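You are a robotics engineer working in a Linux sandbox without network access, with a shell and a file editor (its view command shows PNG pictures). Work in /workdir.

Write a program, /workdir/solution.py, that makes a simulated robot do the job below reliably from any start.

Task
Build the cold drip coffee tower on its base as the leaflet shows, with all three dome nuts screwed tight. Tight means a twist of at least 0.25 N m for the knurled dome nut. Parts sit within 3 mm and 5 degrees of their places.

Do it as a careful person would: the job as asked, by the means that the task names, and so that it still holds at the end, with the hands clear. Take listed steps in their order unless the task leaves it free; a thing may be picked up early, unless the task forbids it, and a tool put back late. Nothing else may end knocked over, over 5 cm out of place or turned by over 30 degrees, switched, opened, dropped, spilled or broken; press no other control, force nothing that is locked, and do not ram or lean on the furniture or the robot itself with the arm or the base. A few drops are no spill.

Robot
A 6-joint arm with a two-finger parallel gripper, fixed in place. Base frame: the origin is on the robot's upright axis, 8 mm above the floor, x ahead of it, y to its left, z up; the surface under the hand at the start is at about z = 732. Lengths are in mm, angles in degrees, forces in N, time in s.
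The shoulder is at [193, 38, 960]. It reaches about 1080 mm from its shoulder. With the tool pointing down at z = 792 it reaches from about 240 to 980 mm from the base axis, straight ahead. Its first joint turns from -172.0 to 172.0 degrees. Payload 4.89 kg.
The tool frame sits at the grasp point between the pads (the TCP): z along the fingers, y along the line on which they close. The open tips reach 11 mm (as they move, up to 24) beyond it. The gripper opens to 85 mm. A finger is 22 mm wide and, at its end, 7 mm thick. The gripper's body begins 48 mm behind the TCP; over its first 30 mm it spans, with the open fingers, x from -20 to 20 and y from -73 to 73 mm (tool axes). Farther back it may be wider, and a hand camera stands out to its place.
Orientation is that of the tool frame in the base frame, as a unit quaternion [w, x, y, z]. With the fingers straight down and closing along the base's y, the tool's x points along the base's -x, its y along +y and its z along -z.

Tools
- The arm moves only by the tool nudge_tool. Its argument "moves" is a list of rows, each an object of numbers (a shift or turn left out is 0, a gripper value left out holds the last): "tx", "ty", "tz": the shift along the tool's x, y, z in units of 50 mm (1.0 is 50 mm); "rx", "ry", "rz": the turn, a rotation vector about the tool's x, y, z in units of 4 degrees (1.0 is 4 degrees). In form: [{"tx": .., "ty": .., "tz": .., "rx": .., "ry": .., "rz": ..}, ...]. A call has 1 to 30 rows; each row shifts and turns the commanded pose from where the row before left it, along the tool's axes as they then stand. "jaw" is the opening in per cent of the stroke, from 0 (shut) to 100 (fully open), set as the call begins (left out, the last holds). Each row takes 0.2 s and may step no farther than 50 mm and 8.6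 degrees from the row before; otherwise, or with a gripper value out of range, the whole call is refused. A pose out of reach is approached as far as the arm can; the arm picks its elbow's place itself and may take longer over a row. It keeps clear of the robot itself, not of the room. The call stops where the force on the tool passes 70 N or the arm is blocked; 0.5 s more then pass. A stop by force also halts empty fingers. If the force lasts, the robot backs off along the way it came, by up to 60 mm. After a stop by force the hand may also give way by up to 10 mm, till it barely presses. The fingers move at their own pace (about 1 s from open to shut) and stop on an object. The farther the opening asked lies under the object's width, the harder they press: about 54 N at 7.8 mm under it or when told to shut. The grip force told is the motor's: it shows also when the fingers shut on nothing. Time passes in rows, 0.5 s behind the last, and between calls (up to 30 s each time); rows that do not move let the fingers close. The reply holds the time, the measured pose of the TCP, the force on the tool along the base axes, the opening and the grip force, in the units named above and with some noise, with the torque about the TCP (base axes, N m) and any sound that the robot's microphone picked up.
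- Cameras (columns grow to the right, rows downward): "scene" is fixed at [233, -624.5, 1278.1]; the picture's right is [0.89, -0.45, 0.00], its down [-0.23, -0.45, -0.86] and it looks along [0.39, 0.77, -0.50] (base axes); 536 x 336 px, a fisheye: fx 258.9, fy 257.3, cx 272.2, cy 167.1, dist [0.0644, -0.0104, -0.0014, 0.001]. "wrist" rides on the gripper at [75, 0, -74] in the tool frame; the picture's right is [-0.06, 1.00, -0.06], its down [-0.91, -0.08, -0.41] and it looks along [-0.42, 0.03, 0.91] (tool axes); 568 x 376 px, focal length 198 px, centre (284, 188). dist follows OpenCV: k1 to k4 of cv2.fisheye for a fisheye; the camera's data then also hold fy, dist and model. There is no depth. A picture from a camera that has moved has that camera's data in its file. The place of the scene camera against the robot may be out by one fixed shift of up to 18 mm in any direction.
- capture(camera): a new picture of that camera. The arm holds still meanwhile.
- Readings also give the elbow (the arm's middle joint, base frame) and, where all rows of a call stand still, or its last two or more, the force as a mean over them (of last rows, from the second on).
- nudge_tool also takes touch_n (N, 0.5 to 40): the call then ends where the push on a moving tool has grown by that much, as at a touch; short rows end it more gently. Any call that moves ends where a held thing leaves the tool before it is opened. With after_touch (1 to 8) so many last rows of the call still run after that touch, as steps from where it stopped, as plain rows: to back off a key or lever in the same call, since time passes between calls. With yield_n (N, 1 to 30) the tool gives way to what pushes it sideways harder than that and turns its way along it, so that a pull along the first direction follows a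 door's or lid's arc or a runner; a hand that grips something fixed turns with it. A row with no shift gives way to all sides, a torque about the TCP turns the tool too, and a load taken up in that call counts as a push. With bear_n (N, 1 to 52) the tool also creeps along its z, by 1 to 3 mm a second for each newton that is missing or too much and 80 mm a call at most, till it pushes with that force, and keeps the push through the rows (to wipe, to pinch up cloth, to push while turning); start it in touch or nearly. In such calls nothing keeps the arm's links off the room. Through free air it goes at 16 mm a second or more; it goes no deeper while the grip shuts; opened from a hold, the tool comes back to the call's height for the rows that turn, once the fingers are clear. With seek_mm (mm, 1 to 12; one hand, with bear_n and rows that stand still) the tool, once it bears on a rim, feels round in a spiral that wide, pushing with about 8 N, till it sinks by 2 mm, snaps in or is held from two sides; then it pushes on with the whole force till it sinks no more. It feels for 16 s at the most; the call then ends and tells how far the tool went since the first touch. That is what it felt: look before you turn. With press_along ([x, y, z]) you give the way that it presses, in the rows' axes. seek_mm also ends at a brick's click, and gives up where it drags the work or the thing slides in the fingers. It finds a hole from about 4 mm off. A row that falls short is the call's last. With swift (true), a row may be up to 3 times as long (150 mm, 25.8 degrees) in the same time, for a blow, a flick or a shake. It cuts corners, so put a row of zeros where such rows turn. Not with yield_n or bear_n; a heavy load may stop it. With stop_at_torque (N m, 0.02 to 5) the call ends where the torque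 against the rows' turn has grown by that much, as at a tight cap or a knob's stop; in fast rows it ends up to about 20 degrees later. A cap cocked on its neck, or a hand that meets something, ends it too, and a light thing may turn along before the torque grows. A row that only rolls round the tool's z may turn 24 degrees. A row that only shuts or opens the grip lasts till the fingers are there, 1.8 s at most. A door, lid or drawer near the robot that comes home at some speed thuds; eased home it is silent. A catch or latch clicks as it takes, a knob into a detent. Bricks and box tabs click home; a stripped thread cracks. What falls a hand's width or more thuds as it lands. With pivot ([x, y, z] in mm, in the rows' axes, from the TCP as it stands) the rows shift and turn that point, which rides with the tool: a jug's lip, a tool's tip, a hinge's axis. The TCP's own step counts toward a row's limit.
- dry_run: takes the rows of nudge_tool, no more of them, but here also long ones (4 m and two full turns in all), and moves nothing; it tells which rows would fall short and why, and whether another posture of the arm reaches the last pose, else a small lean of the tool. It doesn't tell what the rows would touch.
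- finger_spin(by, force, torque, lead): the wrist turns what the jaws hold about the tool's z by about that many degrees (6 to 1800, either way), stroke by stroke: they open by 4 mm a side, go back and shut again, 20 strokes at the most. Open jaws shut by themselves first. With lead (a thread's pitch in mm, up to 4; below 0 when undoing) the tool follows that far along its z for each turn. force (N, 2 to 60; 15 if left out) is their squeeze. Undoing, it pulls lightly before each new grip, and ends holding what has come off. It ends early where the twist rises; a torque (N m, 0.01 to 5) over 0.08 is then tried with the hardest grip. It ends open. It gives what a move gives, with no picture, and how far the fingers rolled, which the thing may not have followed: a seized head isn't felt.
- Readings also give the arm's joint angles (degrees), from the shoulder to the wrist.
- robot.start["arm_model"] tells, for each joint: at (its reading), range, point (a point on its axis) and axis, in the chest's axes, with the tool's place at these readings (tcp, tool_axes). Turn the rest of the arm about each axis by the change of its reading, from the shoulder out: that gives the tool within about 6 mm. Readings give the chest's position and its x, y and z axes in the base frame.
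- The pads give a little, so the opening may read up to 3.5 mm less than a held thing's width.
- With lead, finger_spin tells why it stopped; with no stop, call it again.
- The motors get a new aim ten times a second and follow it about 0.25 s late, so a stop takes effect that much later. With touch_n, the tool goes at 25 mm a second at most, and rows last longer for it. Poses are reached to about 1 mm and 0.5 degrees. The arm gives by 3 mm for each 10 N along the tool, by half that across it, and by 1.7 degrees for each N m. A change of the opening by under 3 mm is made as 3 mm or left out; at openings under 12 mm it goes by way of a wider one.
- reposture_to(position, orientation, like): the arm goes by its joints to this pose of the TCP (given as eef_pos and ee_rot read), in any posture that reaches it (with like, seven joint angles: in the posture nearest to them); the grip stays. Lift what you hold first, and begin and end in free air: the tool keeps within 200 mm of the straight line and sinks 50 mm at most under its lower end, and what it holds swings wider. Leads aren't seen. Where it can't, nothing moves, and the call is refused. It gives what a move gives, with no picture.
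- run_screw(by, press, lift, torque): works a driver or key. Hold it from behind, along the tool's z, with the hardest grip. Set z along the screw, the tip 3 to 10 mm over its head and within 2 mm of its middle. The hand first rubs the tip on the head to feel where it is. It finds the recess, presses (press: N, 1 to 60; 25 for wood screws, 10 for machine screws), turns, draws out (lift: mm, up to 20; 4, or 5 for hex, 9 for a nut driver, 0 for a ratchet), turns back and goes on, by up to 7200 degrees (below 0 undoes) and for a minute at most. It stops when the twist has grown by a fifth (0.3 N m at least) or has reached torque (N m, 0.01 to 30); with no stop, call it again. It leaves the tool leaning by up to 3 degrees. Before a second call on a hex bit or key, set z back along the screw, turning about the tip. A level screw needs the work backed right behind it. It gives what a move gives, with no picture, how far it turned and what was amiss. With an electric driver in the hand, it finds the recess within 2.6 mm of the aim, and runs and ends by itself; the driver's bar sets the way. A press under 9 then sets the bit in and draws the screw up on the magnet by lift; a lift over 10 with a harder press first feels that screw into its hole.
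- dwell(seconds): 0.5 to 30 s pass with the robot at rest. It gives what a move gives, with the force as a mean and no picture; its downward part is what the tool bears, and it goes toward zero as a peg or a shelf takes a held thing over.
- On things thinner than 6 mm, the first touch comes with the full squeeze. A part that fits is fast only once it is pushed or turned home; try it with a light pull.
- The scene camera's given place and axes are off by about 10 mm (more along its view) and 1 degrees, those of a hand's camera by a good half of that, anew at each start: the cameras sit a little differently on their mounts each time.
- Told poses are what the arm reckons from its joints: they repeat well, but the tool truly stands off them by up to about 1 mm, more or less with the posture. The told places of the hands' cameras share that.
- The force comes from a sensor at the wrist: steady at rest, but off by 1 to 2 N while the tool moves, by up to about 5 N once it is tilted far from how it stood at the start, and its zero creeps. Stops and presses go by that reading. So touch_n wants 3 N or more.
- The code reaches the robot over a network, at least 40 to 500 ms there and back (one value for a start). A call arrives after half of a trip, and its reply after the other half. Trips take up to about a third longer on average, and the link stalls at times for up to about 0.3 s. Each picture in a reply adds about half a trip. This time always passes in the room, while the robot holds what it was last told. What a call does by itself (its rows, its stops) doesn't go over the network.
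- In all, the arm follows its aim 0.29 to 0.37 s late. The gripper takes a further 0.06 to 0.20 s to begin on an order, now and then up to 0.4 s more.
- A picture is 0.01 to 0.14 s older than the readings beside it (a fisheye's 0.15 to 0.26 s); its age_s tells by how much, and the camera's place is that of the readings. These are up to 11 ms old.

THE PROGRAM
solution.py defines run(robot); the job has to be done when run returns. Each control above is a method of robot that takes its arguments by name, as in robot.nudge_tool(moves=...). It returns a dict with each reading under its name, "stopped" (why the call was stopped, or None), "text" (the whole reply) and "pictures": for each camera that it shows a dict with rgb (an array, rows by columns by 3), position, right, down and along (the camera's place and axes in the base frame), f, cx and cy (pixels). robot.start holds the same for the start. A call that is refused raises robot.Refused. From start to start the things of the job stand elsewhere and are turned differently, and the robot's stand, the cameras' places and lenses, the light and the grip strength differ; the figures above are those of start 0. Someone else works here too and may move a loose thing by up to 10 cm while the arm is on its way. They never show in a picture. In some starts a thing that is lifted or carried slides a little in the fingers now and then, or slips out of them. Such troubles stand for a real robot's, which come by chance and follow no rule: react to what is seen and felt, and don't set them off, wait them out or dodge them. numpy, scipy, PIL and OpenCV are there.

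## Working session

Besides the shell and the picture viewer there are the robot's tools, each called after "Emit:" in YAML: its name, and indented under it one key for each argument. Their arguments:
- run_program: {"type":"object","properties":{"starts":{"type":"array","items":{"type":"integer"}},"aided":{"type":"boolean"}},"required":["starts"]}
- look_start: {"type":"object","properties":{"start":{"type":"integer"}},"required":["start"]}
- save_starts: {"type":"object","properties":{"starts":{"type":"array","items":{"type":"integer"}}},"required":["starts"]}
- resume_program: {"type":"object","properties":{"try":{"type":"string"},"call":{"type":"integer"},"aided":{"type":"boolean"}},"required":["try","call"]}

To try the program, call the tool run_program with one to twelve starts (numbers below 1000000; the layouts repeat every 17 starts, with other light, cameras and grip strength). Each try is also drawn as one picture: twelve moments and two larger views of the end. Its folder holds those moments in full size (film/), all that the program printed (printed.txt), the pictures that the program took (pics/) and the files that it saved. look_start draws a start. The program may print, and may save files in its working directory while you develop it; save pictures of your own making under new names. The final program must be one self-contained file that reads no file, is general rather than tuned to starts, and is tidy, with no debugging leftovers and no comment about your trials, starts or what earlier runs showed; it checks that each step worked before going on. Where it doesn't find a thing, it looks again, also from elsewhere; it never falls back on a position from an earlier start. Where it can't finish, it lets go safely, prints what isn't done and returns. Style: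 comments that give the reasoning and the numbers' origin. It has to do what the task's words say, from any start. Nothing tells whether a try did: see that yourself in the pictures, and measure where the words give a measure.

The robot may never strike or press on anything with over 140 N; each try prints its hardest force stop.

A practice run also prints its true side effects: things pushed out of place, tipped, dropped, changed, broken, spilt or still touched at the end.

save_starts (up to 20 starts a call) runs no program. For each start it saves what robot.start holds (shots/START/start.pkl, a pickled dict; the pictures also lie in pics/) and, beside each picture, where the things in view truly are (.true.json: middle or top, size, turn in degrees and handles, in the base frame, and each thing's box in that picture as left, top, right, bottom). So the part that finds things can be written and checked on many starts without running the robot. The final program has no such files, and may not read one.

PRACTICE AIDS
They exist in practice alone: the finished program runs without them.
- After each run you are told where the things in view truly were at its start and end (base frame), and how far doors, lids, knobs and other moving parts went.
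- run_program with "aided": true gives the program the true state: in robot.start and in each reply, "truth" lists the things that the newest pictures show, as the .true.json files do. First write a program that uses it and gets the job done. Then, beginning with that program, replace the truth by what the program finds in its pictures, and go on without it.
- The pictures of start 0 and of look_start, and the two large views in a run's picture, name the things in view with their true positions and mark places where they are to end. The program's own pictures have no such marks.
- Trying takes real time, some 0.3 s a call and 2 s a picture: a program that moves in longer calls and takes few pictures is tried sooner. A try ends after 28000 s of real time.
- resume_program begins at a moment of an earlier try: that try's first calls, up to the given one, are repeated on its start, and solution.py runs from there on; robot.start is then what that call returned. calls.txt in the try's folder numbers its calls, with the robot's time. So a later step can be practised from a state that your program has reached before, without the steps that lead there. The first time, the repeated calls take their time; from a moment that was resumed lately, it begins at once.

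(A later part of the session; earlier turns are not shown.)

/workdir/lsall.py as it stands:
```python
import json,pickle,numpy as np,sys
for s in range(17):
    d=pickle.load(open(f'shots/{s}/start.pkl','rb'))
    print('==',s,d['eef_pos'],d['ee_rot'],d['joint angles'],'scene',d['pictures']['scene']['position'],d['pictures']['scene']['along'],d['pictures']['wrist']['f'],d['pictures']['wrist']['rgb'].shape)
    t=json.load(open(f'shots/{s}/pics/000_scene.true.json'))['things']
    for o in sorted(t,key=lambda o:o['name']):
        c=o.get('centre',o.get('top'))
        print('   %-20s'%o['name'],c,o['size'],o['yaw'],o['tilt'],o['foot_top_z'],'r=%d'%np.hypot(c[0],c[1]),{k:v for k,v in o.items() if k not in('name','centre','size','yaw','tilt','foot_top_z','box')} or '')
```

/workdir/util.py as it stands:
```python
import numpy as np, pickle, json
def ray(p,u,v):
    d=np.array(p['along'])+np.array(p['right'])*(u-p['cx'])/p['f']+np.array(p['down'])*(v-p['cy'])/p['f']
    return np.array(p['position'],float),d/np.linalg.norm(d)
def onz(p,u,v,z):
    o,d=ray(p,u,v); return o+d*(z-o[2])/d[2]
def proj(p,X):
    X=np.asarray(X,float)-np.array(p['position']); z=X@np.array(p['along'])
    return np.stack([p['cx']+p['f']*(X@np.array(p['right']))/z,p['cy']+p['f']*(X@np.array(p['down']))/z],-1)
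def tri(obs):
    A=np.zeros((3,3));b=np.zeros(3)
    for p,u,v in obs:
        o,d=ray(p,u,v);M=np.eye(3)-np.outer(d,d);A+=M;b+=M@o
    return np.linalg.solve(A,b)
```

```bash
cd /workdir && cat > lib0.py <<'E'
import numpy as np, pickle, time
from scipy.spatial.transform import Rotation as Rot
def unit(v):
    v=np.asarray(v,float); return v/np.linalg.norm(v)
class Arm:
    def __init__(s,robot):
        s.r=robot; s.take(robot.start); s.n=0
        w=robot.start['pictures'].get('wrist') or robot.capture(camera='wrist')['pictures']['wrist']
        s.camR=s.R.T@np.array([w['right'],w['down'],w['along']]).T
        s.camp=s.R.T@(w['position']-s.p)
        s.pics=[]
    def take(s,r):
        s.last=r
        if 'eef_pos' in r:
            s.p=np.array(r['eef_pos'],float); q=r['ee_rot']; s.R=Rot.from_quat([q[1],q[2],q[3],q[0]]).as_matrix()
        return r
    def rows(s,p,R,step=45,turn=8,p0=None,R0=None):
        p0=s.p if p0 is None else p0; R0=s.R if R0 is None else R0
        rv=Rot.from_matrix(R0.T@R).as_rotvec()
        n=max(1,int(np.ceil(max(np.linalg.norm(p-p0)/step,np.degrees(np.linalg.norm(rv))/turn))))
        out=[]
        for i in range(n):
            Ri=R0@Rot.from_rotvec(rv*i/n).as_matrix()
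            t=Ri.T@(p-p0)/n/50; r=np.degrees(rv)/n/4
            out.append(dict(tx=t[0],ty=t[1],tz=t[2],rx=r[0],ry=r[1],rz=r[2]))
        return [{k:float(v) for k,v in o.items()} for o in out]
    def go(s,p,R=None,step=45,**kw):
        R=s.R if R is None else R; p=np.asarray(p,float)
        rows=s.rows(p,R,step)
        for i in range(0,len(rows),30):
            r=s.take(s.r.nudge_tool(moves=rows[i:i+30],**kw))
            if r['stopped']: print('stopped',r['stopped']); break
        return r
    def pose_cam(s,C,target,up):
        a=unit(np.asarray(target,float)-C); r=unit(np.cross(a,up)); d=np.cross(a,r)
        R=np.array([r,d,a]).T@s.camR.T
        R=Rot.from_matrix(R).as_matrix()
        return np.asarray(C,float)-R@s.camp,R
    def snap(s,cam='wrist'):
        r=s.r.capture(camera=cam); p=dict(r['pictures'][cam]); p['tcp']=s.p.copy(); p['R']=s.R.copy(); p['truth']=r.get('truth'); p['opening']=s.last.get('opening'); s.pics.append(p); return p
    def save(s):
        pickle.dump(s.pics,open('views.pkl','wb'))
def down(yaw,tilt=0):
    # yaw: direction in which the camera looks; tilt leans the fingers that way
    return Rot.from_euler('z',yaw,degrees=True).as_matrix()@Rot.from_euler('y',-tilt,degrees=True).as_matrix()@np.diag([-1.,1,-1])
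E
cat lib0.py > solution.py; cat >> solution.py <<'E'
def run(robot):
    a=Arm(robot)
    print(a.camR,a.camp)
    B=np.array([825.,-118,742]); n=np.array([.832,-.554,0]); e=np.array([.554,.832,0]); Z=np.array([0,0,1.])
    t=time.time()
    r=a.go([600,-150,1150],down(-34)); print(r['text'],list(r['pictures']),time.time()-t)
    a.snap(); print(time.time()-t)
    for off in (-110,0,110):
        r=a.go(B+n*90+e*off+Z*330,down(-34,25)); print(r['text']); a.snap()
    a.go(B-n*200+Z*330,down(-34,0)); a.snap()
    a.go(B-n*150+Z*200,down(-34,35)); a.snap()
    a.go(B-n*150+Z*150,down(-34,15)); a.snap()
    print(robot.dry_run(moves=[dict(tx=-10)]))
    a.save()
E
```

```text
(no output)
```

Emit:
run_program:
  starts: [1]
  aided: true

```text
start 1: the program ran to its end; ended at 15 s after 15 calls; force stops 0; side effects: none; picture: runs/003_start1/film.png
truly, at the start (base frame, mm): drip flask middle [735.0, -324.0, 773.0], turned 99.0 degrees; tower shelf middle [1001.0, 81.0, 747.0], turned 101.0 degrees; tower shelf middle [866.0, 122.0, 747.0], turned -134.0 degrees; coffee cylinder middle [652.0, -120.0, 769.0], turned -114.0 degrees; ceramic filter middle [550.0, -234.0, 777.0], turned 8.0 degrees; drip spreader middle [754.0, 52.0, 750.0], turned 68.0 degrees; tower pillar middle [830.0, 252.0, 771.0], turned 177.0 degrees; tower pillar middle [705.0, 41.0, 771.0], turned 158.0 degrees; tower pillar middle [796.0, -256.0, 771.0], turned 174.0 degrees; water vessel middle [602.0, -199.0, 778.0], turned -107.0 degrees; tower lid middle [509.0, -184.0, 755.0], turned 158.0 degrees; knurled dome nut middle [587.0, -53.0, 752.0], turned -12.0 degrees; knurled dome nut middle [513.0, -127.0, 752.0], turned -69.0 degrees; knurled dome nut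 middle [739.0, 158.0, 752.0], turned -9.0 degrees; filter cup middle [575.0, -388.0, 765.0], turned -134.0 degrees; tasting glass middle [659.0, -403.0, 778.0], turned -133.0 degrees
truly, at the end (base frame, mm): drip flask middle [735.0, -324.0, 773.0], turned 99.0 degrees; tower shelf middle [1001.0, 81.0, 747.0], turned 101.0 degrees; tower shelf middle [866.0, 122.0, 747.0], turned -134.0 degrees; coffee cylinder middle [652.0, -120.0, 769.0], turned -114.0 degrees; ceramic filter middle [550.0, -234.0, 777.0], turned 8.0 degrees; drip spreader middle [754.0, 52.0, 750.0], turned 68.0 degrees; tower pillar middle [830.0, 252.0, 771.0], turned 177.0 degrees; tower pillar middle [705.0, 41.0, 771.0], turned 158.0 degrees; tower pillar middle [796.0, -256.0, 771.0], turned 174.0 degrees; water vessel middle [602.0, -199.0, 778.0], turned -107.0 degrees; tower lid middle [509.0, -184.0, 755.0], turned 158.0 degrees; knurled dome nut middle [587.0, -53.0, 752.0], turned -12.0 degrees; knurled dome nut middle [513.0, -127.0, 752.0], turned -69.0 degrees; knurled dome nut middle [739.0, 158.0, 752.0], turned -9.0 degrees; tower base middle [829.0, -117.0, 840.0], turned -163.0 degrees; filter lid middle [434.0, -271.0, 755.0], turned -78.0 degrees
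se from here)', 'would fall short': 'row 1 (row 1: joint 3 at its end (1 is at the shoulder); short by 147.0 mm and 0.0 degrees; no clear posture reaches the last pose from here)', 'truth': [{'name': 'drip flask', 'centre': [735.0, -324.0, 773.0], 'size': [54.0, 54.0, 64.0], 'yaw': 99.0, 'tilt': 0, 'foot_top_z': [742.0, 805.0]}, {'name': 'tower shelf', 'centre': [1001.0, 81.0, 747.0], 'size': [134.0, 118.0, 12.0], 'yaw': 101.0, 'tilt': 0, 'foot_top_z': [742.0, 753.0]}, {'name': 'tower shelf', 'centre': [866.0, 122.0, 747.0], 'size': [134.0, 118.0, 12.0], 'yaw': -134.0, 'tilt': 0, 'foot_top_z': [742.0, 753.0]}, {'name': 'coffee cylinder', 'centre': [652.0, -120.0, 769.0], 'size': [51.0, 51.0, 54.0], 'yaw': -114.0, 'tilt': 0, 'foot_top_z': [742.0, 796.0]}, {'name': 'ceramic filter', 'centre': [550.0, -234.0, 777.0], 'size': [35.0, 35.0, 72.0], 'yaw': 8.0, 'tilt': 0, 'foot_top_z': [742.0, 813.0]}, {'name': 'drip spreader', 'centre': [754.0, 52.0, 750.0], 'size': [45.0, 45.0, 17.0], 'yaw': 68.0, 'tilt': 0, 'foot_top_z': [742.0, 759.0]}, {'name': 'tower pillar', 'centre': [830.0, 252.0, 771.0], 'size': [20.0, 20.0, 58.0], 'yaw': 177.0, 'tilt': 0, 'foot_top_z': [742.0, 800.0]}, {'name': 'tower pillar', 'centre': [705.0, 41.0, 771.0], 'size': [20.0, 20.0, 58.0], 'yaw': 158.0, 'tilt': 0, 'foot_top_z': [742.0, 800.0]}, {'name': 'tower pillar', 'centre': [796.0, -256.0, 771.0], 'size': [20.0, 20.0, 58.0], 'yaw': 174.0, 'tilt': 0, 'foot_top_z': [742.0, 800.0]}, {'name': 'water vessel', 'centre': [602.0, -199.0, 778.0], 'size': [56.0, 56.0, 73.0], 'yaw': -107.0, 'tilt': 0, 'foot_top_z': [742.0, 814.0]}, {'name': 'tower lid', 'centre': [509.0, -184.0, 755.0], 'size': [58.0, 58.0, 27.0], 'yaw': 158.0, 'tilt': 0, 'foot_top_z': [742.0, 769.0]}, {'name': 'knurled dome nut', 'centre': [587.0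, -53.0, 752.0], 'size': [23.0, 24.0, 22.0], 'yaw': -12.0, 'tilt': 0, 'foot_top_z': [742.0, 763.0]}, {'name': 'knurled dome nut', 'centre': [513.0, -127.0, 752.0], 'size': [23.0, 24.0, 22.0], 'yaw': -69.0, 'tilt': 0, 'foot_top_z': [742.0, 763.0]}, {'name': 'knurled dome nut', 'centre': [739.0, 158.0, 752.0], 'size': [23.0, 24.0, 22.0], 'yaw': -9.0, 'tilt': 0, 'foot_top_z': [742.0, 763.0]}, {'name': 'tower base', 'centre': [829.0, -117.0, 840.0], 'size': [155.0, 155.0, 197.0], 'yaw': -163.0, 'tilt': 0, 'foot_top_z': [742.0, 938.0]}, {'name': 'filter lid', 'centre': [434.0, -271.0, 755.0], 'size': [54.0, 54.0, 26.0], 'yaw': -78.0, 'tilt': 0, 'foot_top_z': [742.0, 768.0]}], 'pictures': {}}
```

```bash
cd /workdir && ls -R runs/003_start1; cut -c1-400 runs/003_start1/printed.txt; cat runs/003_start1/calls.txt | cut -c1-200
cat > mont.py <<'E'
import sys,pickle,numpy as np,cv2
from PIL import Image
def mont(ims,out,cols=2,scale=1.5):
    ims=[cv2.resize(i,None,fx=scale,fy=scale,interpolation=cv2.INTER_CUBIC) if scale!=1 else i for i in ims]
    h,w=max(i.shape[0] for i in ims),max(i.shape[1] for i in ims)
    rows=(len(ims)+cols-1)//cols
    M=np.zeros((rows*h,cols*w,3),np.uint8)
    for k,i in enumerate(ims): M[k//cols*h:k//cols*h+i.shape[0],k%cols*w:k%cols*w+i.shape[1]]=i
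    Image.fromarray(M).save(out)
if __name__=='__main__':
    v=pickle.load(open(sys.argv[1]+'/views.pkl','rb'))
    idx=eval(sys.argv[2])
    mont([v[i]['rgb'] for i in idx],'tmp/m.png',int(sys.argv[3]),float(sys.argv[4]))
E
python3 mont.py runs/003_start1 "range(7)" 3 1
```

```text
runs/003_start1:
calls.txt
film
film.png
pics
printed.txt
solution.py
views.pkl

runs/003_start1/film:
00_0s.png
01_0s.png
02_6s.png
03_6s.png
04_6s.png
05_6s.png
06_11s.png
07_11s.png
08_11s.png
09_11s.png
10_15s.png
11_15s.png

runs/003_start1/pics:
000_scene.json
000_scene.png
000_wrist.json
000_wrist.png
002_wrist.json
002_wrist.png
004_wrist.json
004_wrist.png
007_wrist.json
007_wrist.png
009_wrist.json
009_wrist.png
012_wrist.json
012_wrist.png
014_wrist.json
014_wrist.png
016_wrist.json
016_wrist.png
[[ 0.0614     -0.9079     -0.4145    ]
 [ 0.99359201  0.09518421 -0.06128428]
 [ 0.09501301 -0.40799118  0.90792438]] [ 82.          -6.85238645 -76.18644761]
clock: 1.7
eef_pos: [599.7, -149.7, 1150.0]
ee_rot: [0.001, 0.292, 0.956, -0.001]
force: [-0.2, 0.0, 0.1]
wrist_torque: [0.02, -0.02, -0.02]
opening: 85.3
gripper_force: 0.2
joint angles: [-29.3, 6.9, 0.0, 81.7, 88.8, 90.1, 4.7]
elbow: [108.0, -19.0, 1381.9]
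joints allow a turn about the tool's z of: [170.0, -180.0]
chest position: [-0.0, 0.0, 960.1]
chest axes: [[1.0, 0.0, 0.0], [0.0, 1.0, 0.0], [0.0, 0.0, 1.0]] [] 1.1538491249084473
1.9791316986083984
clock: 4.1
eef_pos: [838.6, -259.2, 1071.7]
ee_rot: [0.204, 0.286, 0.934, -0.061]
force: [-0.5, 1.1, -0.1]
wrist_torque: [-0.12, -0.06, -0.04]
opening: 85.3
gripper_force: 0.0
joint angles: [-27.0, 33.3, 0.0, 66.2, 124.0, 92.7, 6.5]
elbow: [271.0, -99.8, 1315.0]
joints allow a turn about the tool's z of: [160.0, -180.0]
chest position: [0.1, 0.0, 960.1]
chest axes: [[1.0, 0.0, -0.0001], [0.0, 1.0, 0.0], [0.0001, 0.0, 1.0]]
clock: 5.7
eef_pos: [900.1, -168.4, 1071.3]
ee_rot: [0.208, 0.285, 0.933, -0.064]
force: [-0.4, 0.6, 0.6]
wrist_torque: [-0.04, -0.02, 0.0]
opening: 85.3
gripper_force: 0.0
joint angles: [-18.4, 39.5, 0.0, 56.2, 120.0, 96.7, 14.2]
elbow: [319.1, -78.9, 1288.1]
joints allow a turn about the tool's z of: [160.0, -190.0]
chest position: [-0.0, 0.1, 960.1]
chest axes: [[1.0, 0.0001, 0.0], [-0.0001, 1.0, 0.0], [0.0, 0.0, 1.0]]
clock: 8.2
eef_pos: [961.4, -77.1, 1072.3]
ee_rot: [0.209, 0.285, 0.933, -0.064]
force: [-0.5, 0.8, 0.4]
wrist_torque: [-0.04, -0.06, 0.0]
opening: 85.3
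gripper_force: 0.0
joint angles: [-10.8, 49.2, 0.0, 38.7, 111.3, 99.7, 21.2]
elbow: [376.9, -53.1, 1237.8]
joints allow a turn about the tool's z of: [150.0, -190.0]
chest position: [-0.0, 0.0, 960.1]
chest axes: [[1.0, 0.0, 0.0], [0.0, 1.0, 0.0], [0.0, 0.0, 1.0]]
{'stopped': None, 'text': 'would fall short: row 1 (row 1: joint 3 at its end (1 is at the shoulder); short by 147.0 mm and 0.0 degrees; no clear posture reaches the last pose from here)', 'would fall short': 'row 1 (row 1: joint 3 at its end (1 is at the shoulder); short by 147.0 mm and 0.0 degrees; no clear posture reaches the last pose from here)', 'truth': [{'name': 'drip flask', 'centre': [73
1 1.7 s nudge_tool
2 1.9 s capture
3 4.1 s nudge_tool
4 4.2 s capture
5 5.7 s nudge_tool
6 5.8 s capture
7 8.2 s nudge_tool
8 8.3 s capture
9 11.4 s nudge_tool
10 11.6 s capture
11 13.4 s nudge_tool
12 13.5 s capture
13 15.1 s nudge_tool
14 15.2 s capture
15 15.4 s dry_run
```

View /workdir/tmp/m.png

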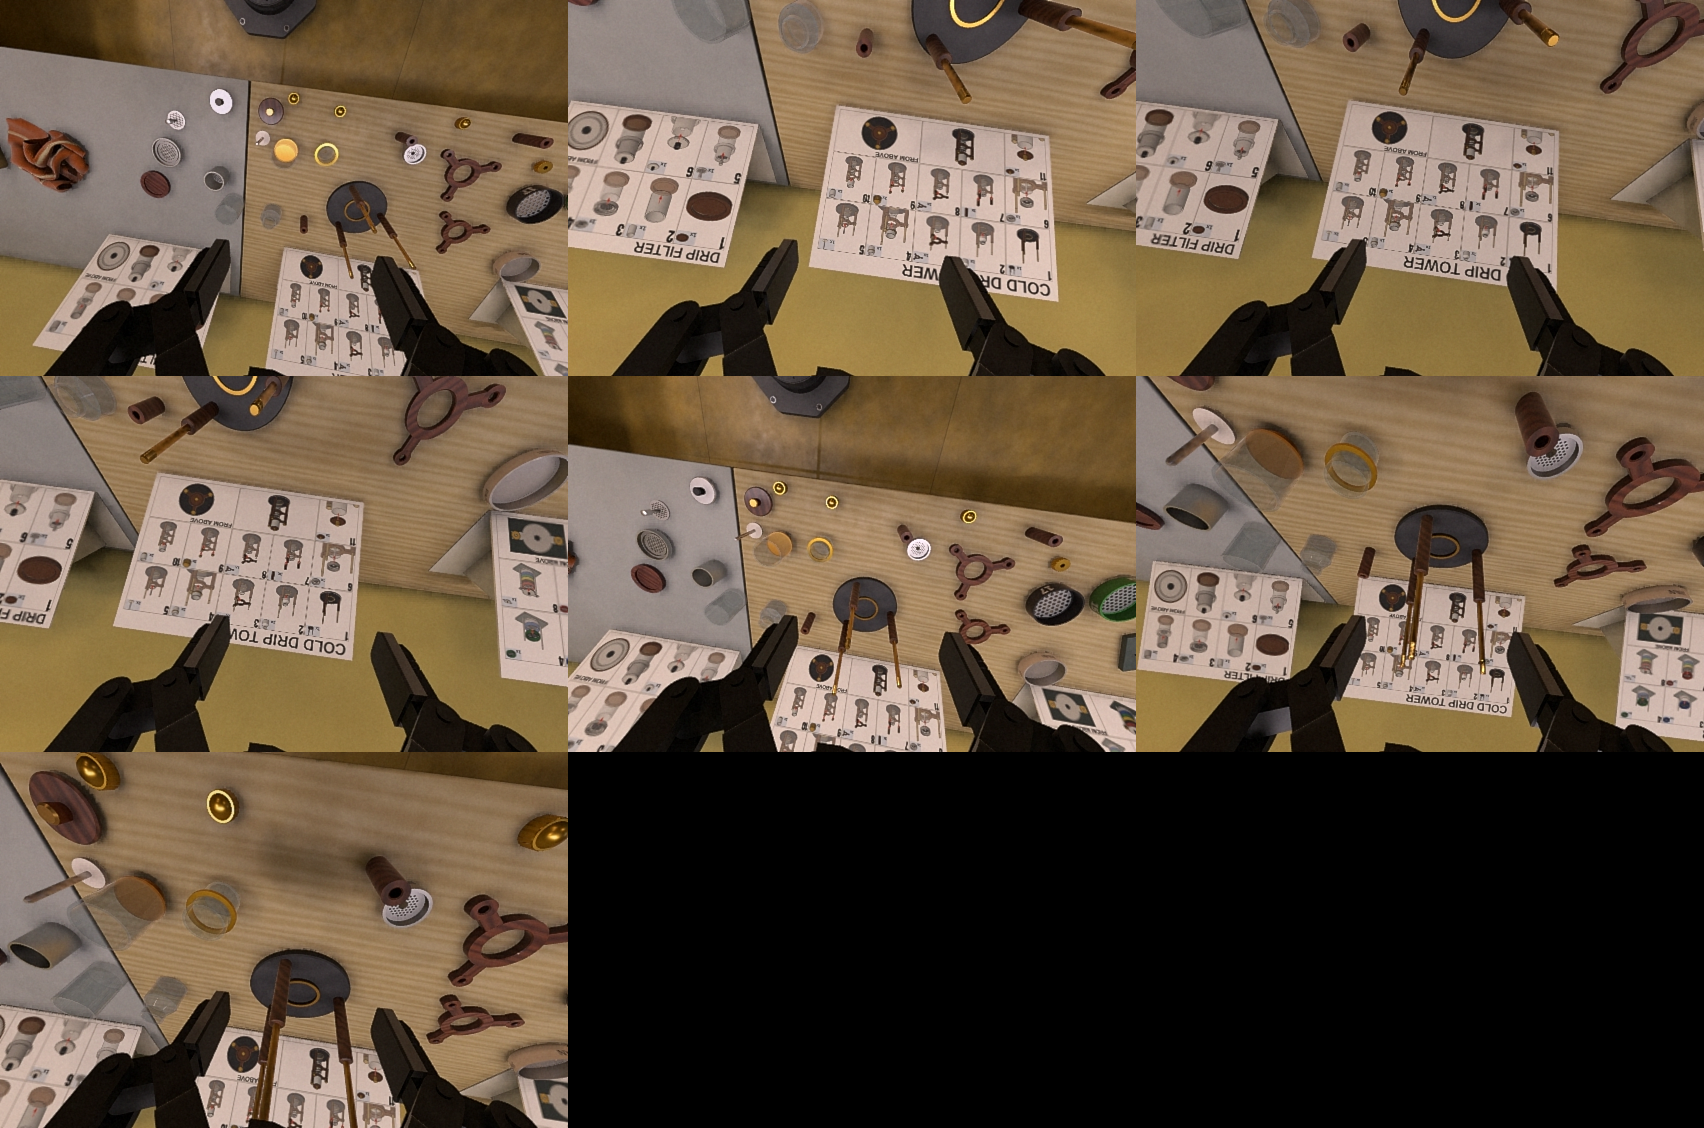

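```bash
cd /workdir && python3 -c "
from util import *
v=pickle.load(open('runs/003_start1/views.pkl','rb'))
c=[tri([(v[1],838-568,106),(v[2],1348-1136,100),(v[3],157,473-376)]),
tri([(v[1],1049-568,136),(v[2],1559-1136,130),(v[3],363,502-376)]),
tri([(v[1],1058-568,301),(v[3],353,660-376)]),
tri([(v[1],810-568,266),(v[2],1312-1136,258),(v[3],113,625-376)])]
c=np.array(c);print(c, np.linalg.norm(c[0]-c[1]),np.linalg.norm(c[1]-c[2]))
n=np.cross(c[1]-c[0],c[3]-c[0]);print(n/np.linalg.norm(n))
print(tri([(v[1],966-568,99),(v[2],1404-1136,91),(v[3],145,459-376)]), tri([(v[2],1553-1136,39),(v[3],256,411-376)]))
"

```

```text
[[ 862.99458183 -359.49537531  754.52506011]
 [1113.54656664  -48.07203534  746.53005867]
 [1232.19626012 -135.1683281   995.17065385]
 [ 974.94572111 -449.38922898  999.11251945]] 399.78083222464164 288.93885088422223
[ 0.66554787 -0.54845425 -0.50620546]
[ 853.51320244 -185.17823363  933.69784375] [878.71843619 -77.29320628 933.54756885]
```

```bash
cd /workdir && cat lib0.py > solution.py; cat >> solution.py <<'E'
def run(robot):
    a=Arm(robot)
    c0=np.array([863,-359.5,752.]); c1=np.array([1113.5,-48,749.]); c3=np.array([975,-449.4,999.])
    e=unit(c1-c0); u=unit(c3-c0); N=-unit(np.cross(e,u)); yaw=np.degrees(np.arctan2(-N[1],-N[0]))
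    a.go([750,-250,1120],down(yaw,35))
    for h,ss,d in ((225,np.linspace(20,380,19),135),(140,np.linspace(380,20,19),135),(100,np.linspace(20,380,10),135),(55,[380,370,360,350,340],135)):
        for s in ss:
            T=c0+e*s+u*h
            p,R=a.pose_cam(T+N*d,T,-u)
            r=a.go(p,R); a.snap()
    a.go(a.p+[0,0,150]+N*100)
    a.save()
E
```

```text
(no output)
```

Emit:
run_program:
  starts: [1]

```text
start 1: the program ran to its end; ended at 68 s after 108 calls; force stops 0; side effects: none; picture: runs/004_start1/film.png
truly, at the start (base frame, mm): drip flask middle [735.0, -324.0, 773.0], turned 99.0 degrees; tower shelf middle [1001.0, 81.0, 747.0], turned 101.0 degrees; tower shelf middle [866.0, 122.0, 747.0], turned -134.0 degrees; coffee cylinder middle [652.0, -120.0, 769.0], turned -114.0 degrees; ceramic filter middle [550.0, -234.0, 777.0], turned 8.0 degrees; drip spreader middle [754.0, 52.0, 750.0], turned 68.0 degrees; tower pillar middle [830.0, 252.0, 771.0], turned 177.0 degrees; tower pillar middle [705.0, 41.0, 771.0], turned 158.0 degrees; tower pillar middle [796.0, -256.0, 771.0], turned 174.0 degrees; water vessel middle [602.0, -199.0, 778.0], turned -107.0 degrees; tower lid middle [509.0, -184.0, 755.0], turned 158.0 degrees; knurled dome nut middle [587.0, -53.0, 752.0], turned -12.0 degrees; knurled dome nut middle [513.0, -127.0, 752.0], turned -69.0 degrees; knurled dome nut middle [739.0, 158.0, 752.0], turned -9.0 degrees; filter cup middle [575.0, -388.0, 765.0], turned -134.0 degrees; tasting glass middle [659.0, -403.0, 778.0], turned -133.0 degrees
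truly, at the end (base frame, mm): tower shelf middle [1001.0, 81.0, 747.0], turned 101.0 degrees; tower shelf middle [866.0, 122.0, 747.0], turned -134.0 degrees; coffee cylinder middle [652.0, -120.0, 769.0], turned -114.0 degrees; ceramic filter middle [550.0, -234.0, 777.0], turned 8.0 degrees; drip spreader middle [754.0, 52.0, 750.0], turned 68.0 degrees; tower pillar middle [830.0, 252.0, 771.0], turned 177.0 degrees; tower pillar middle [705.0, 41.0, 771.0], turned 158.0 degrees; tower pillar middle [796.0, -256.0, 771.0], turned 174.0 degrees; water vessel middle [602.0, -199.0, 778.0], turned -107.0 degrees; tower lid middle [509.0, -184.0, 755.0], turned 158.0 degrees; knurled dome nut middle [587.0, -53.0, 752.0], turned -12.0 degrees; knurled dome nut middle [513.0, -127.0, 752.0], turned -69.0 degrees; knurled dome nut middle [739.0, 158.0, 752.0], turned -9.0 degrees; drip tower leaflet middle [1056.0, -257.0, 870.0], turned -129.0 degrees; tower base middle [829.0, -117.0, 840.0], turned -163.0 degrees; grader pan middle [1191.0, 186.0, 755.0], turned -120.0 degrees
```

```bash
cd /workdir && cat > leaf.py <<'E'
from util import *
import cv2
from mont import mont
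v=pickle.load(open('runs/004_start1/views.pkl','rb'))
unit=lambda x:x/np.linalg.norm(x)
c0=np.array([863,-359.5,752.]); c1=np.array([1113.5,-48,749.]); c3=np.array([975,-449.4,999.])
e=unit(c1-c0); u=unit(c3-c0)
K=6
def cell(s0,h0,w=96,h=96):
    S,H=np.meshgrid(s0+w/2-np.arange(w*K)/K,h0+h/2-np.arange(h*K)/K)
    X=c0+S[...,None]*e+H[...,None]*u
    L=[]
    for p in v:
        q=proj(p,X).astype(np.float32)
        if q[...,0].min()<0 or q[...,0].max()>567 or q[...,1].min()<0 or q[...,1].max()>268: continue
        im=cv2.remap(p['rgb'].astype(np.float32),q[...,0],q[...,1],cv2.INTER_LANCZOS4)
        L.append((abs(q[...,0].mean()-284),im))
    L.sort(key=lambda t:t[0]); ref=L[0][1]; acc=[ref]
    for _,im in L[1:]:
        try:
            W=np.eye(3,dtype=np.float32)
            cc,W=cv2.findTransformECC(ref.mean(2),im.mean(2),W,cv2.MOTION_HOMOGRAPHY,(3,40,1e-5),None,25)
            cc,W=cv2.findTransformECC(ref.mean(2),im.mean(2),W,cv2.MOTION_HOMOGRAPHY,(3,20,1e-5),None,3)
            if cc>.93: acc.append(cv2.warpPerspective(im,W,ref.shape[1::-1],flags=cv2.INTER_CUBIC|cv2.WARP_INVERSE_MAP,borderMode=cv2.BORDER_REPLICATE))
        except cv2.error: pass
    print(len(L),len(acc))
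    m=np.mean(acc,0); m=m+1.0*(m-cv2.GaussianBlur(m,(0,0),3.5))
    m=m/np.percentile(m,80,axis=(0,1))*235
    return np.clip(m,0,255).astype(np.uint8)
ims=[cell(356-78*i,h) for h in (215,132) for i in range(5)]+[cell(356,48),cell(240,48),cell(85,48)]
mont(ims[:6],'tmp/leafA.png',3,1); mont(ims[6:],'tmp/leafB.png',3,1)
E
python3 leaf.py
```

```text
1 1
15 8
19 2
21 1
20 1
7 7
13 1
17 1
19 1
10 1
10 2
13 5
6 6
```

View /workdir/tmp/leafA.png

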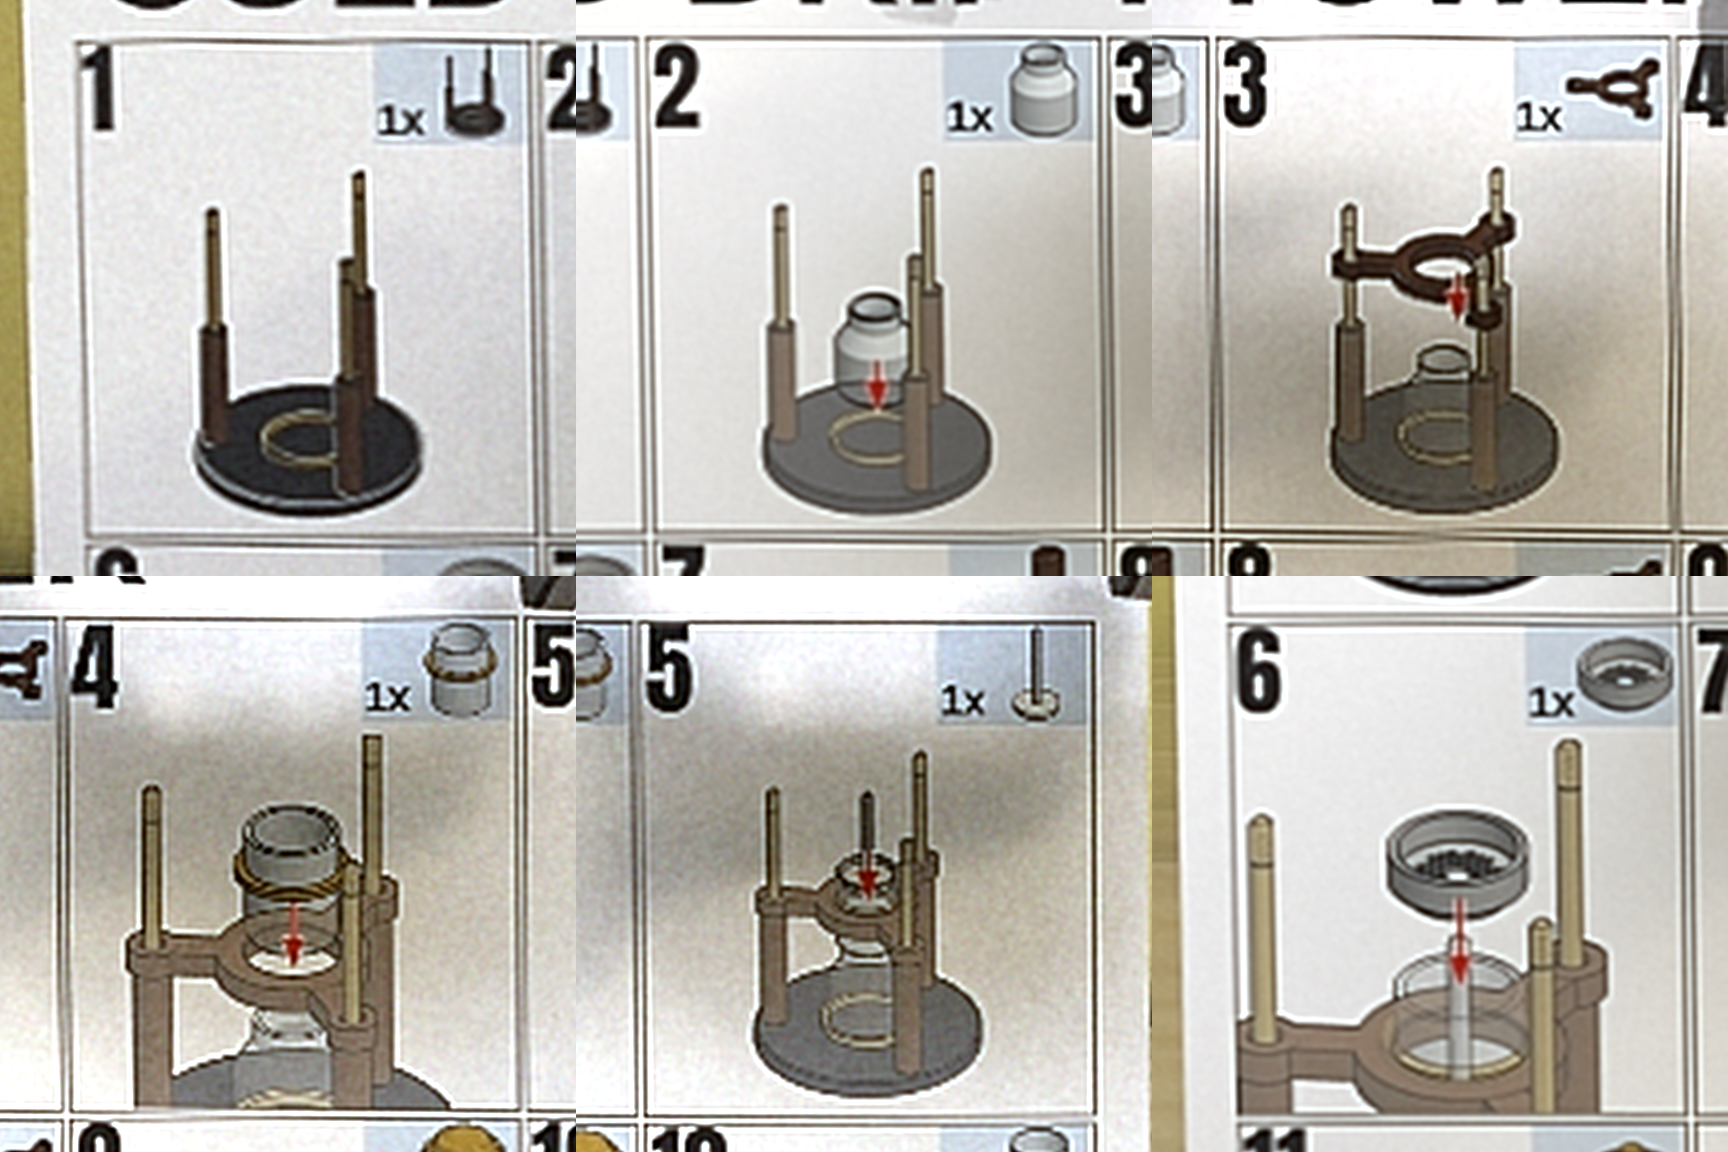

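View /workdir/tmp/leafB.png

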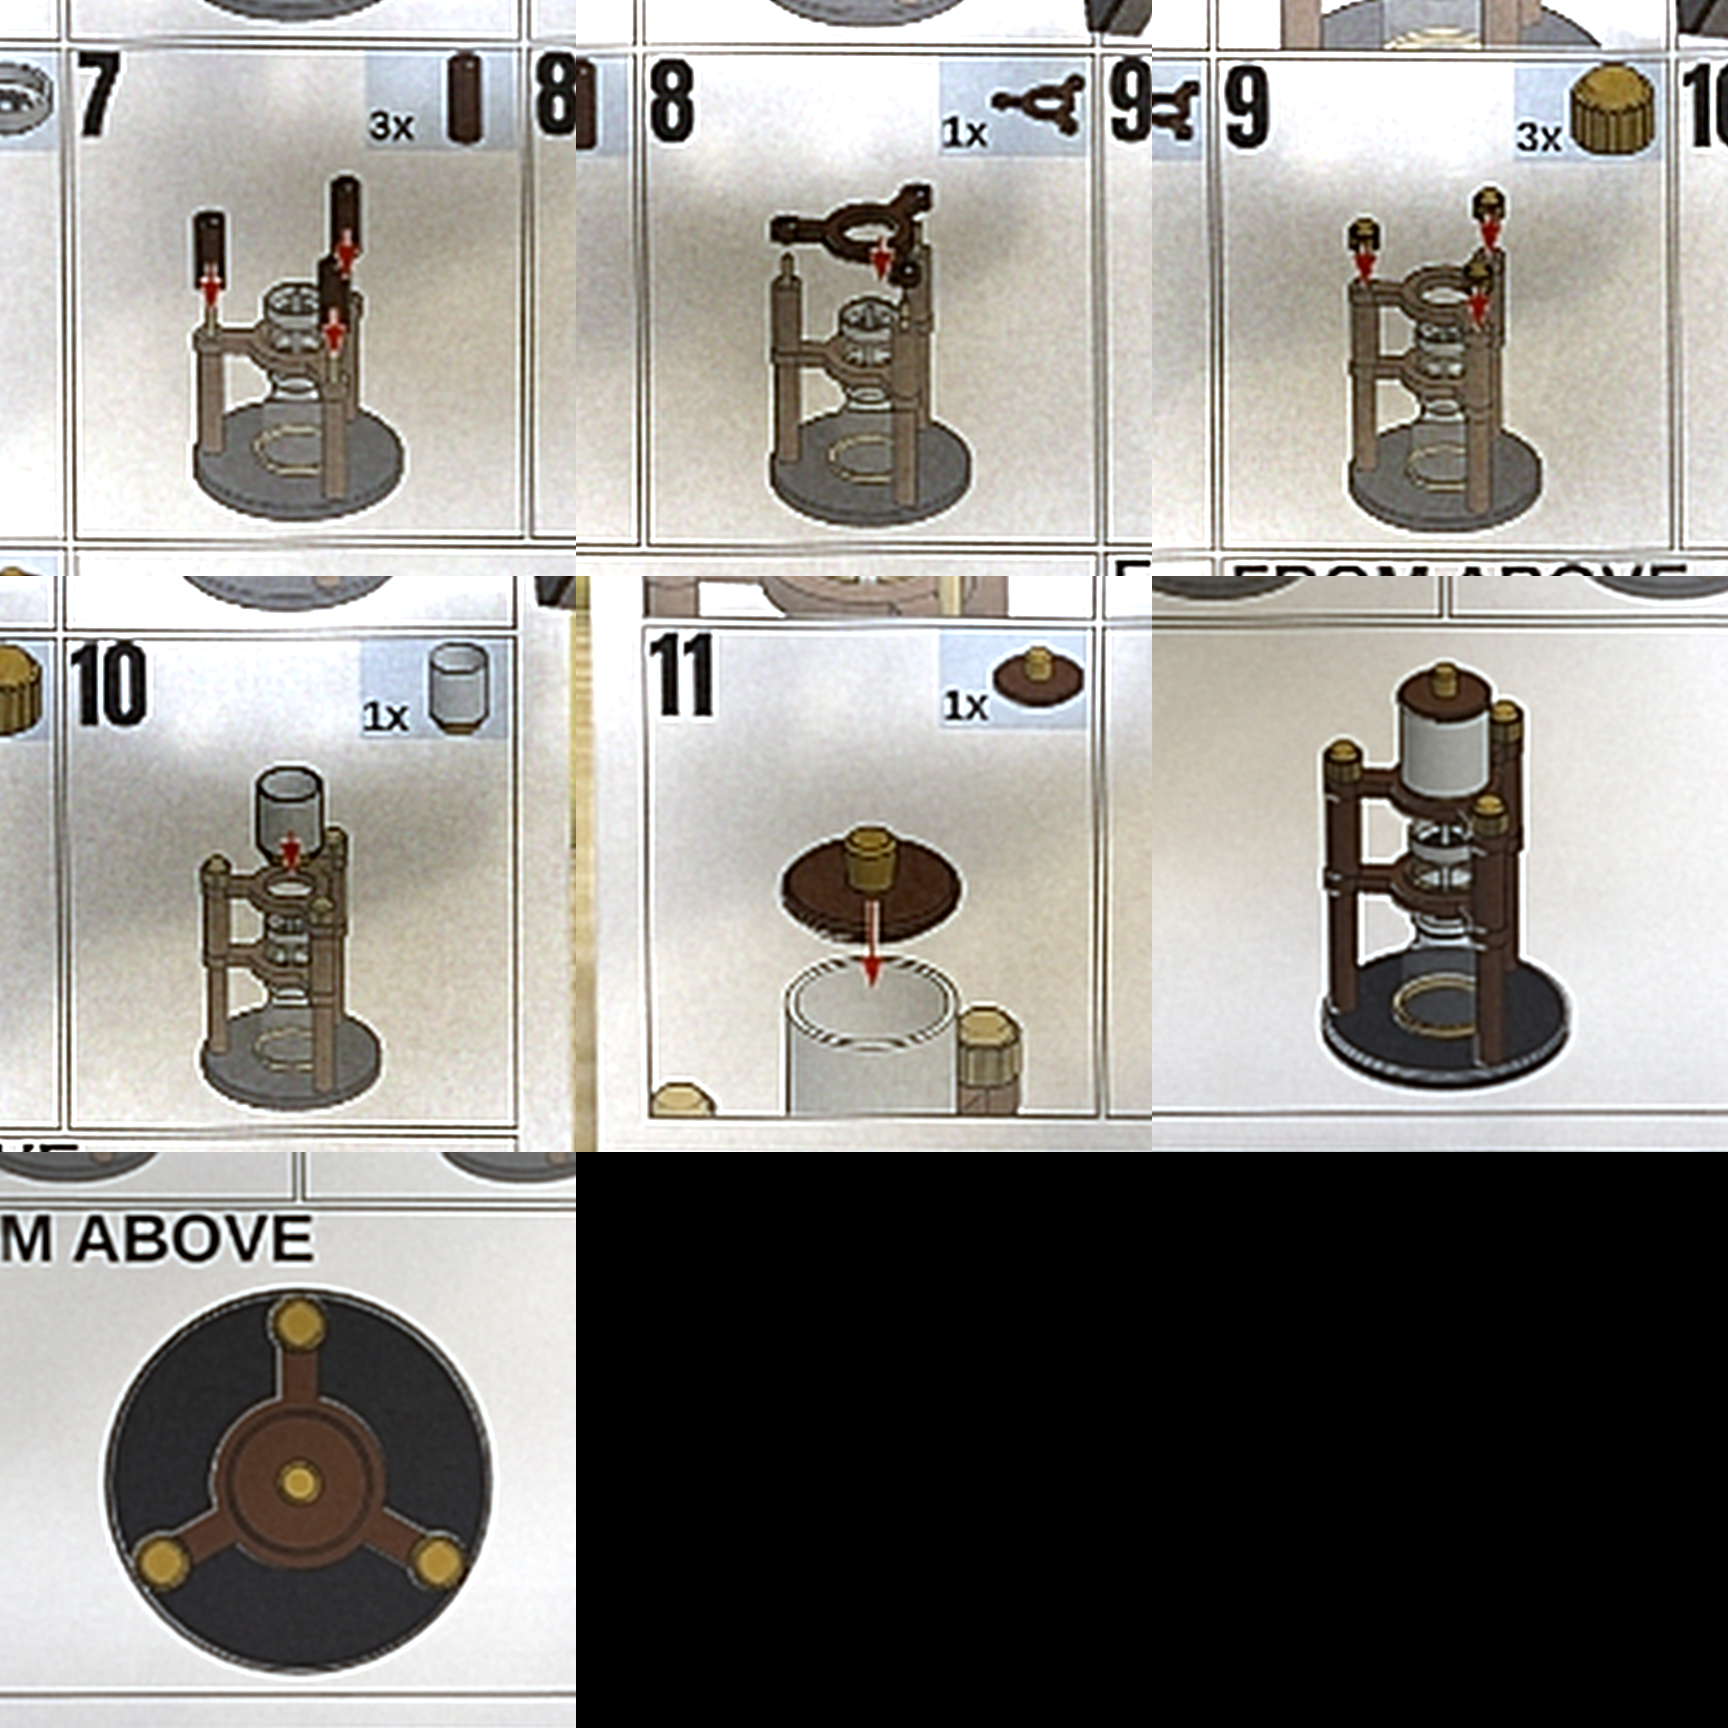

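View /workdir/runs/003_start1/film.png

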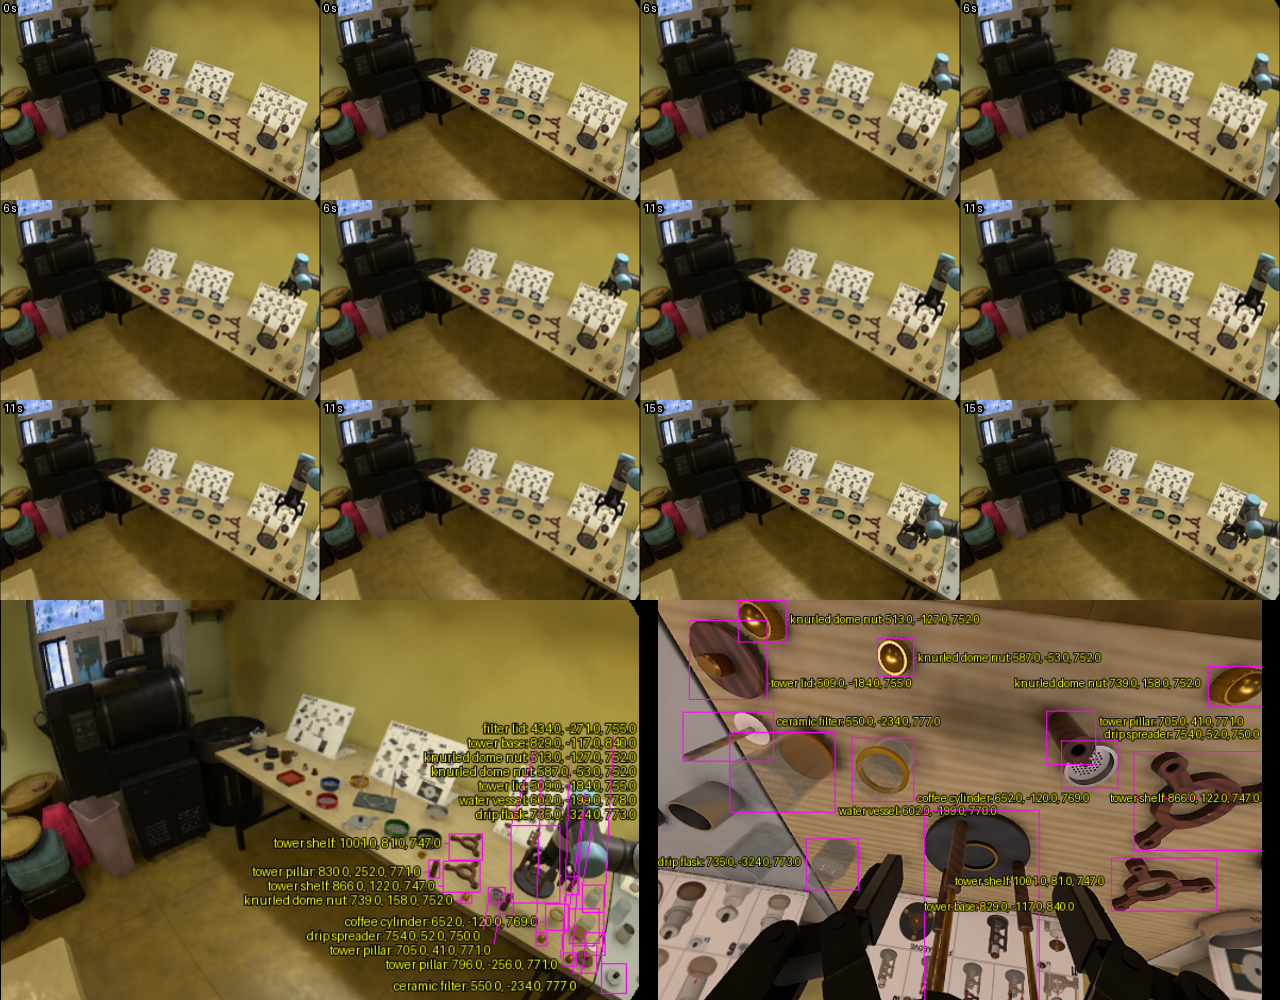

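Emit:
save_starts:
  starts: [17,18,25,35,1701,500003]

```text
shots/17: start.pkl, pics/000_scene.true.json, pics/000_wrist.true.json
shots/18: start.pkl, pics/000_scene.true.json, pics/000_wrist.true.json
shots/25: start.pkl, pics/000_scene.true.json, pics/000_wrist.true.json
shots/35: start.pkl, pics/000_scene.true.json, pics/000_wrist.true.json
shots/1701: start.pkl, pics/000_scene.true.json, pics/000_wrist.true.json
shots/500003: start.pkl, pics/000_scene.true.json, pics/000_wrist.true.json
```

```bash
cd /workdir && sed -i 's/for s in range(17):/for s in map(int,sys.argv[1:]):/' lsall.py && python3 lsall.py 1 18 35 1701 | grep -E "==|shelf|flask|lid|nut"; pip list 2>/dev/null | head -40; free -g; df -h . | tail -1
```

```text
== 1 [588.8, -236.9, 1053.6] [0.0, 0.0, 1.0, -0.001] [-37.5, 10.9, 0.0, 91.2, 102.2, 90.0, -37.5] scene [  77.5  504.8 1446. ] [ 0.8308  0.1454 -0.5372] 201.6 (376, 568, 3)
   drip flask           [735.0, -324.0, 773.0] [54.0, 54.0, 64.0] 99.0 0 [742.0, 805.0] r=803 
   knurled dome nut     [587.0, -53.0, 752.0] [23.0, 24.0, 22.0] -12.0 0 [742.0, 763.0] r=589 
   knurled dome nut     [513.0, -127.0, 752.0] [23.0, 24.0, 22.0] -69.0 0 [742.0, 763.0] r=528 
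   knurled dome nut     [739.0, 158.0, 752.0] [23.0, 24.0, 22.0] -9.0 0 [742.0, 763.0] r=755 
   tower lid            [509.0, -184.0, 755.0] [58.0, 58.0, 27.0] 158.0 0 [742.0, 769.0] r=541 
   tower shelf          [1001.0, 81.0, 747.0] [134.0, 118.0, 12.0] 101.0 0 [742.0, 753.0] r=1004 
   tower shelf          [866.0, 122.0, 747.0] [134.0, 118.0, 12.0] -134.0 0 [742.0, 753.0] r=874 
== 18 [560.3, -14.8, 1043.4] [0.0, 0.0, 1.0, 0.0] [-17.2, 0.4, 0.0, 104.3, 104.7, 90.0, -17.2] scene [ 418.1 -473.1 1457.2] [ 0.545   0.8143 -0.1997] 211.9 (376, 568, 3)
   drip flask           [735.0, -324.0, 773.0] [54.0, 54.0, 64.0] 99.0 0 [742.0, 805.0] r=803 
   filter lid           [434.0, -271.0, 755.0] [54.0, 54.0, 26.0] -78.0 0 [742.0, 768.0] r=511 
   knurled dome nut     [587.0, -53.0, 752.0] [23.0, 24.0, 22.0] -12.0 0 [742.0, 763.0] r=589 
   knurled dome nut     [513.0, -127.0, 752.0] [23.0, 24.0, 22.0] -69.0 0 [742.0, 763.0] r=528 
   knurled dome nut     [739.0, 158.0, 752.0] [23.0, 24.0, 22.0] -9.0 0 [742.0, 763.0] r=755 
   tower lid            [509.0, -184.0, 755.0] [58.0, 58.0, 27.0] 158.0 0 [742.0, 769.0] r=541 
   tower shelf          [1001.0, 81.0, 747.0] [134.0, 118.0, 12.0] 101.0 0 [742.0, 753.0] r=1004 
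   tower shelf          [866.0, 122.0, 747.0] [134.0, 118.0, 12.0] -134.0 0 [742.0, 753.0] r=874 
== 35 [547.8, 117.2, 1029.8] [0.0, 0.0, 1.0, 0.0] [-2.0, 1.1, 0.0, 105.7, 106.8, 90.0, -2.0] scene [ 424.6 -478.  1302.3] [ 0.7436  0.667  -0.0454] 237.8 (376, 568, 3)
   drip flask           [735.0, -324.0, 773.0] [54.0, 54.0, 64.0] 99.0 0 [742.0, 805.0] r=803 
   knurled dome nut     [587.0, -53.0, 752.0] [23.0, 24.0, 22.0] -12.0 0 [742.0, 763.0] r=589 
   knurled dome nut     [513.0, -127.0, 752.0] [23.0, 24.0, 22.0] -69.0 0 [742.0, 763.0] r=528 
   knurled dome nut     [739.0, 158.0, 752.0] [23.0, 24.0, 22.0] -9.0 0 [742.0, 763.0] r=755 
   tower lid            [509.0, -184.0, 755.0] [58.0, 58.0, 27.0] 158.0 0 [742.0, 769.0] r=541 
   tower shelf          [1001.0, 81.0, 747.0] [134.0, 118.0, 12.0] 101.0 0 [742.0, 753.0] r=1004 
   tower shelf          [866.0, 122.0, 747.0] [134.0, 118.0, 12.0] -134.0 0 [742.0, 753.0] r=874 
== 1701 [524.5, 198.1, 1043.5] [0.0, 0.0, 1.0, 0.0] [7.7, 1.0, 0.0, 103.7, 104.7, 90.0, 7.7] scene [ 425.7 -497.  1443. ] [ 0.775   0.0886 -0.6258] 217.1 (376, 568, 3)
   drip flask           [735.0, -324.0, 773.0] [54.0, 54.0, 64.0] 99.0 0 [742.0, 805.0] r=803 
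   knurled dome nut     [587.0, -53.0, 752.0] [23.0, 24.0, 22.0] -12.0 0 [742.0, 763.0] r=589 
   knurled dome nut     [513.0, -127.0, 752.0] [23.0, 24.0, 22.0] -69.0 0 [742.0, 763.0] r=528 
   knurled dome nut     [739.0, 158.0, 752.0] [23.0, 24.0, 22.0] -9.0 0 [742.0, 763.0] r=755 
   tower lid            [509.0, -184.0, 755.0] [58.0, 58.0, 27.0] 158.0 0 [742.0, 769.0] r=541 
   tower shelf          [1001.0, 81.0, 747.0] [134.0, 118.0, 12.0] 101.0 0 [742.0, 753.0] r=1004 
   tower shelf          [866.0, 122.0, 747.0] [134.0, 118.0, 12.0] -134.0 0 [742.0, 753.0] r=874 
               total        used        free      shared  buff/cache   available
Mem:               3           0           3           0           0           3
Swap:              0           0           0
/dev/vda        252G  1.5G   80G   2% /
```

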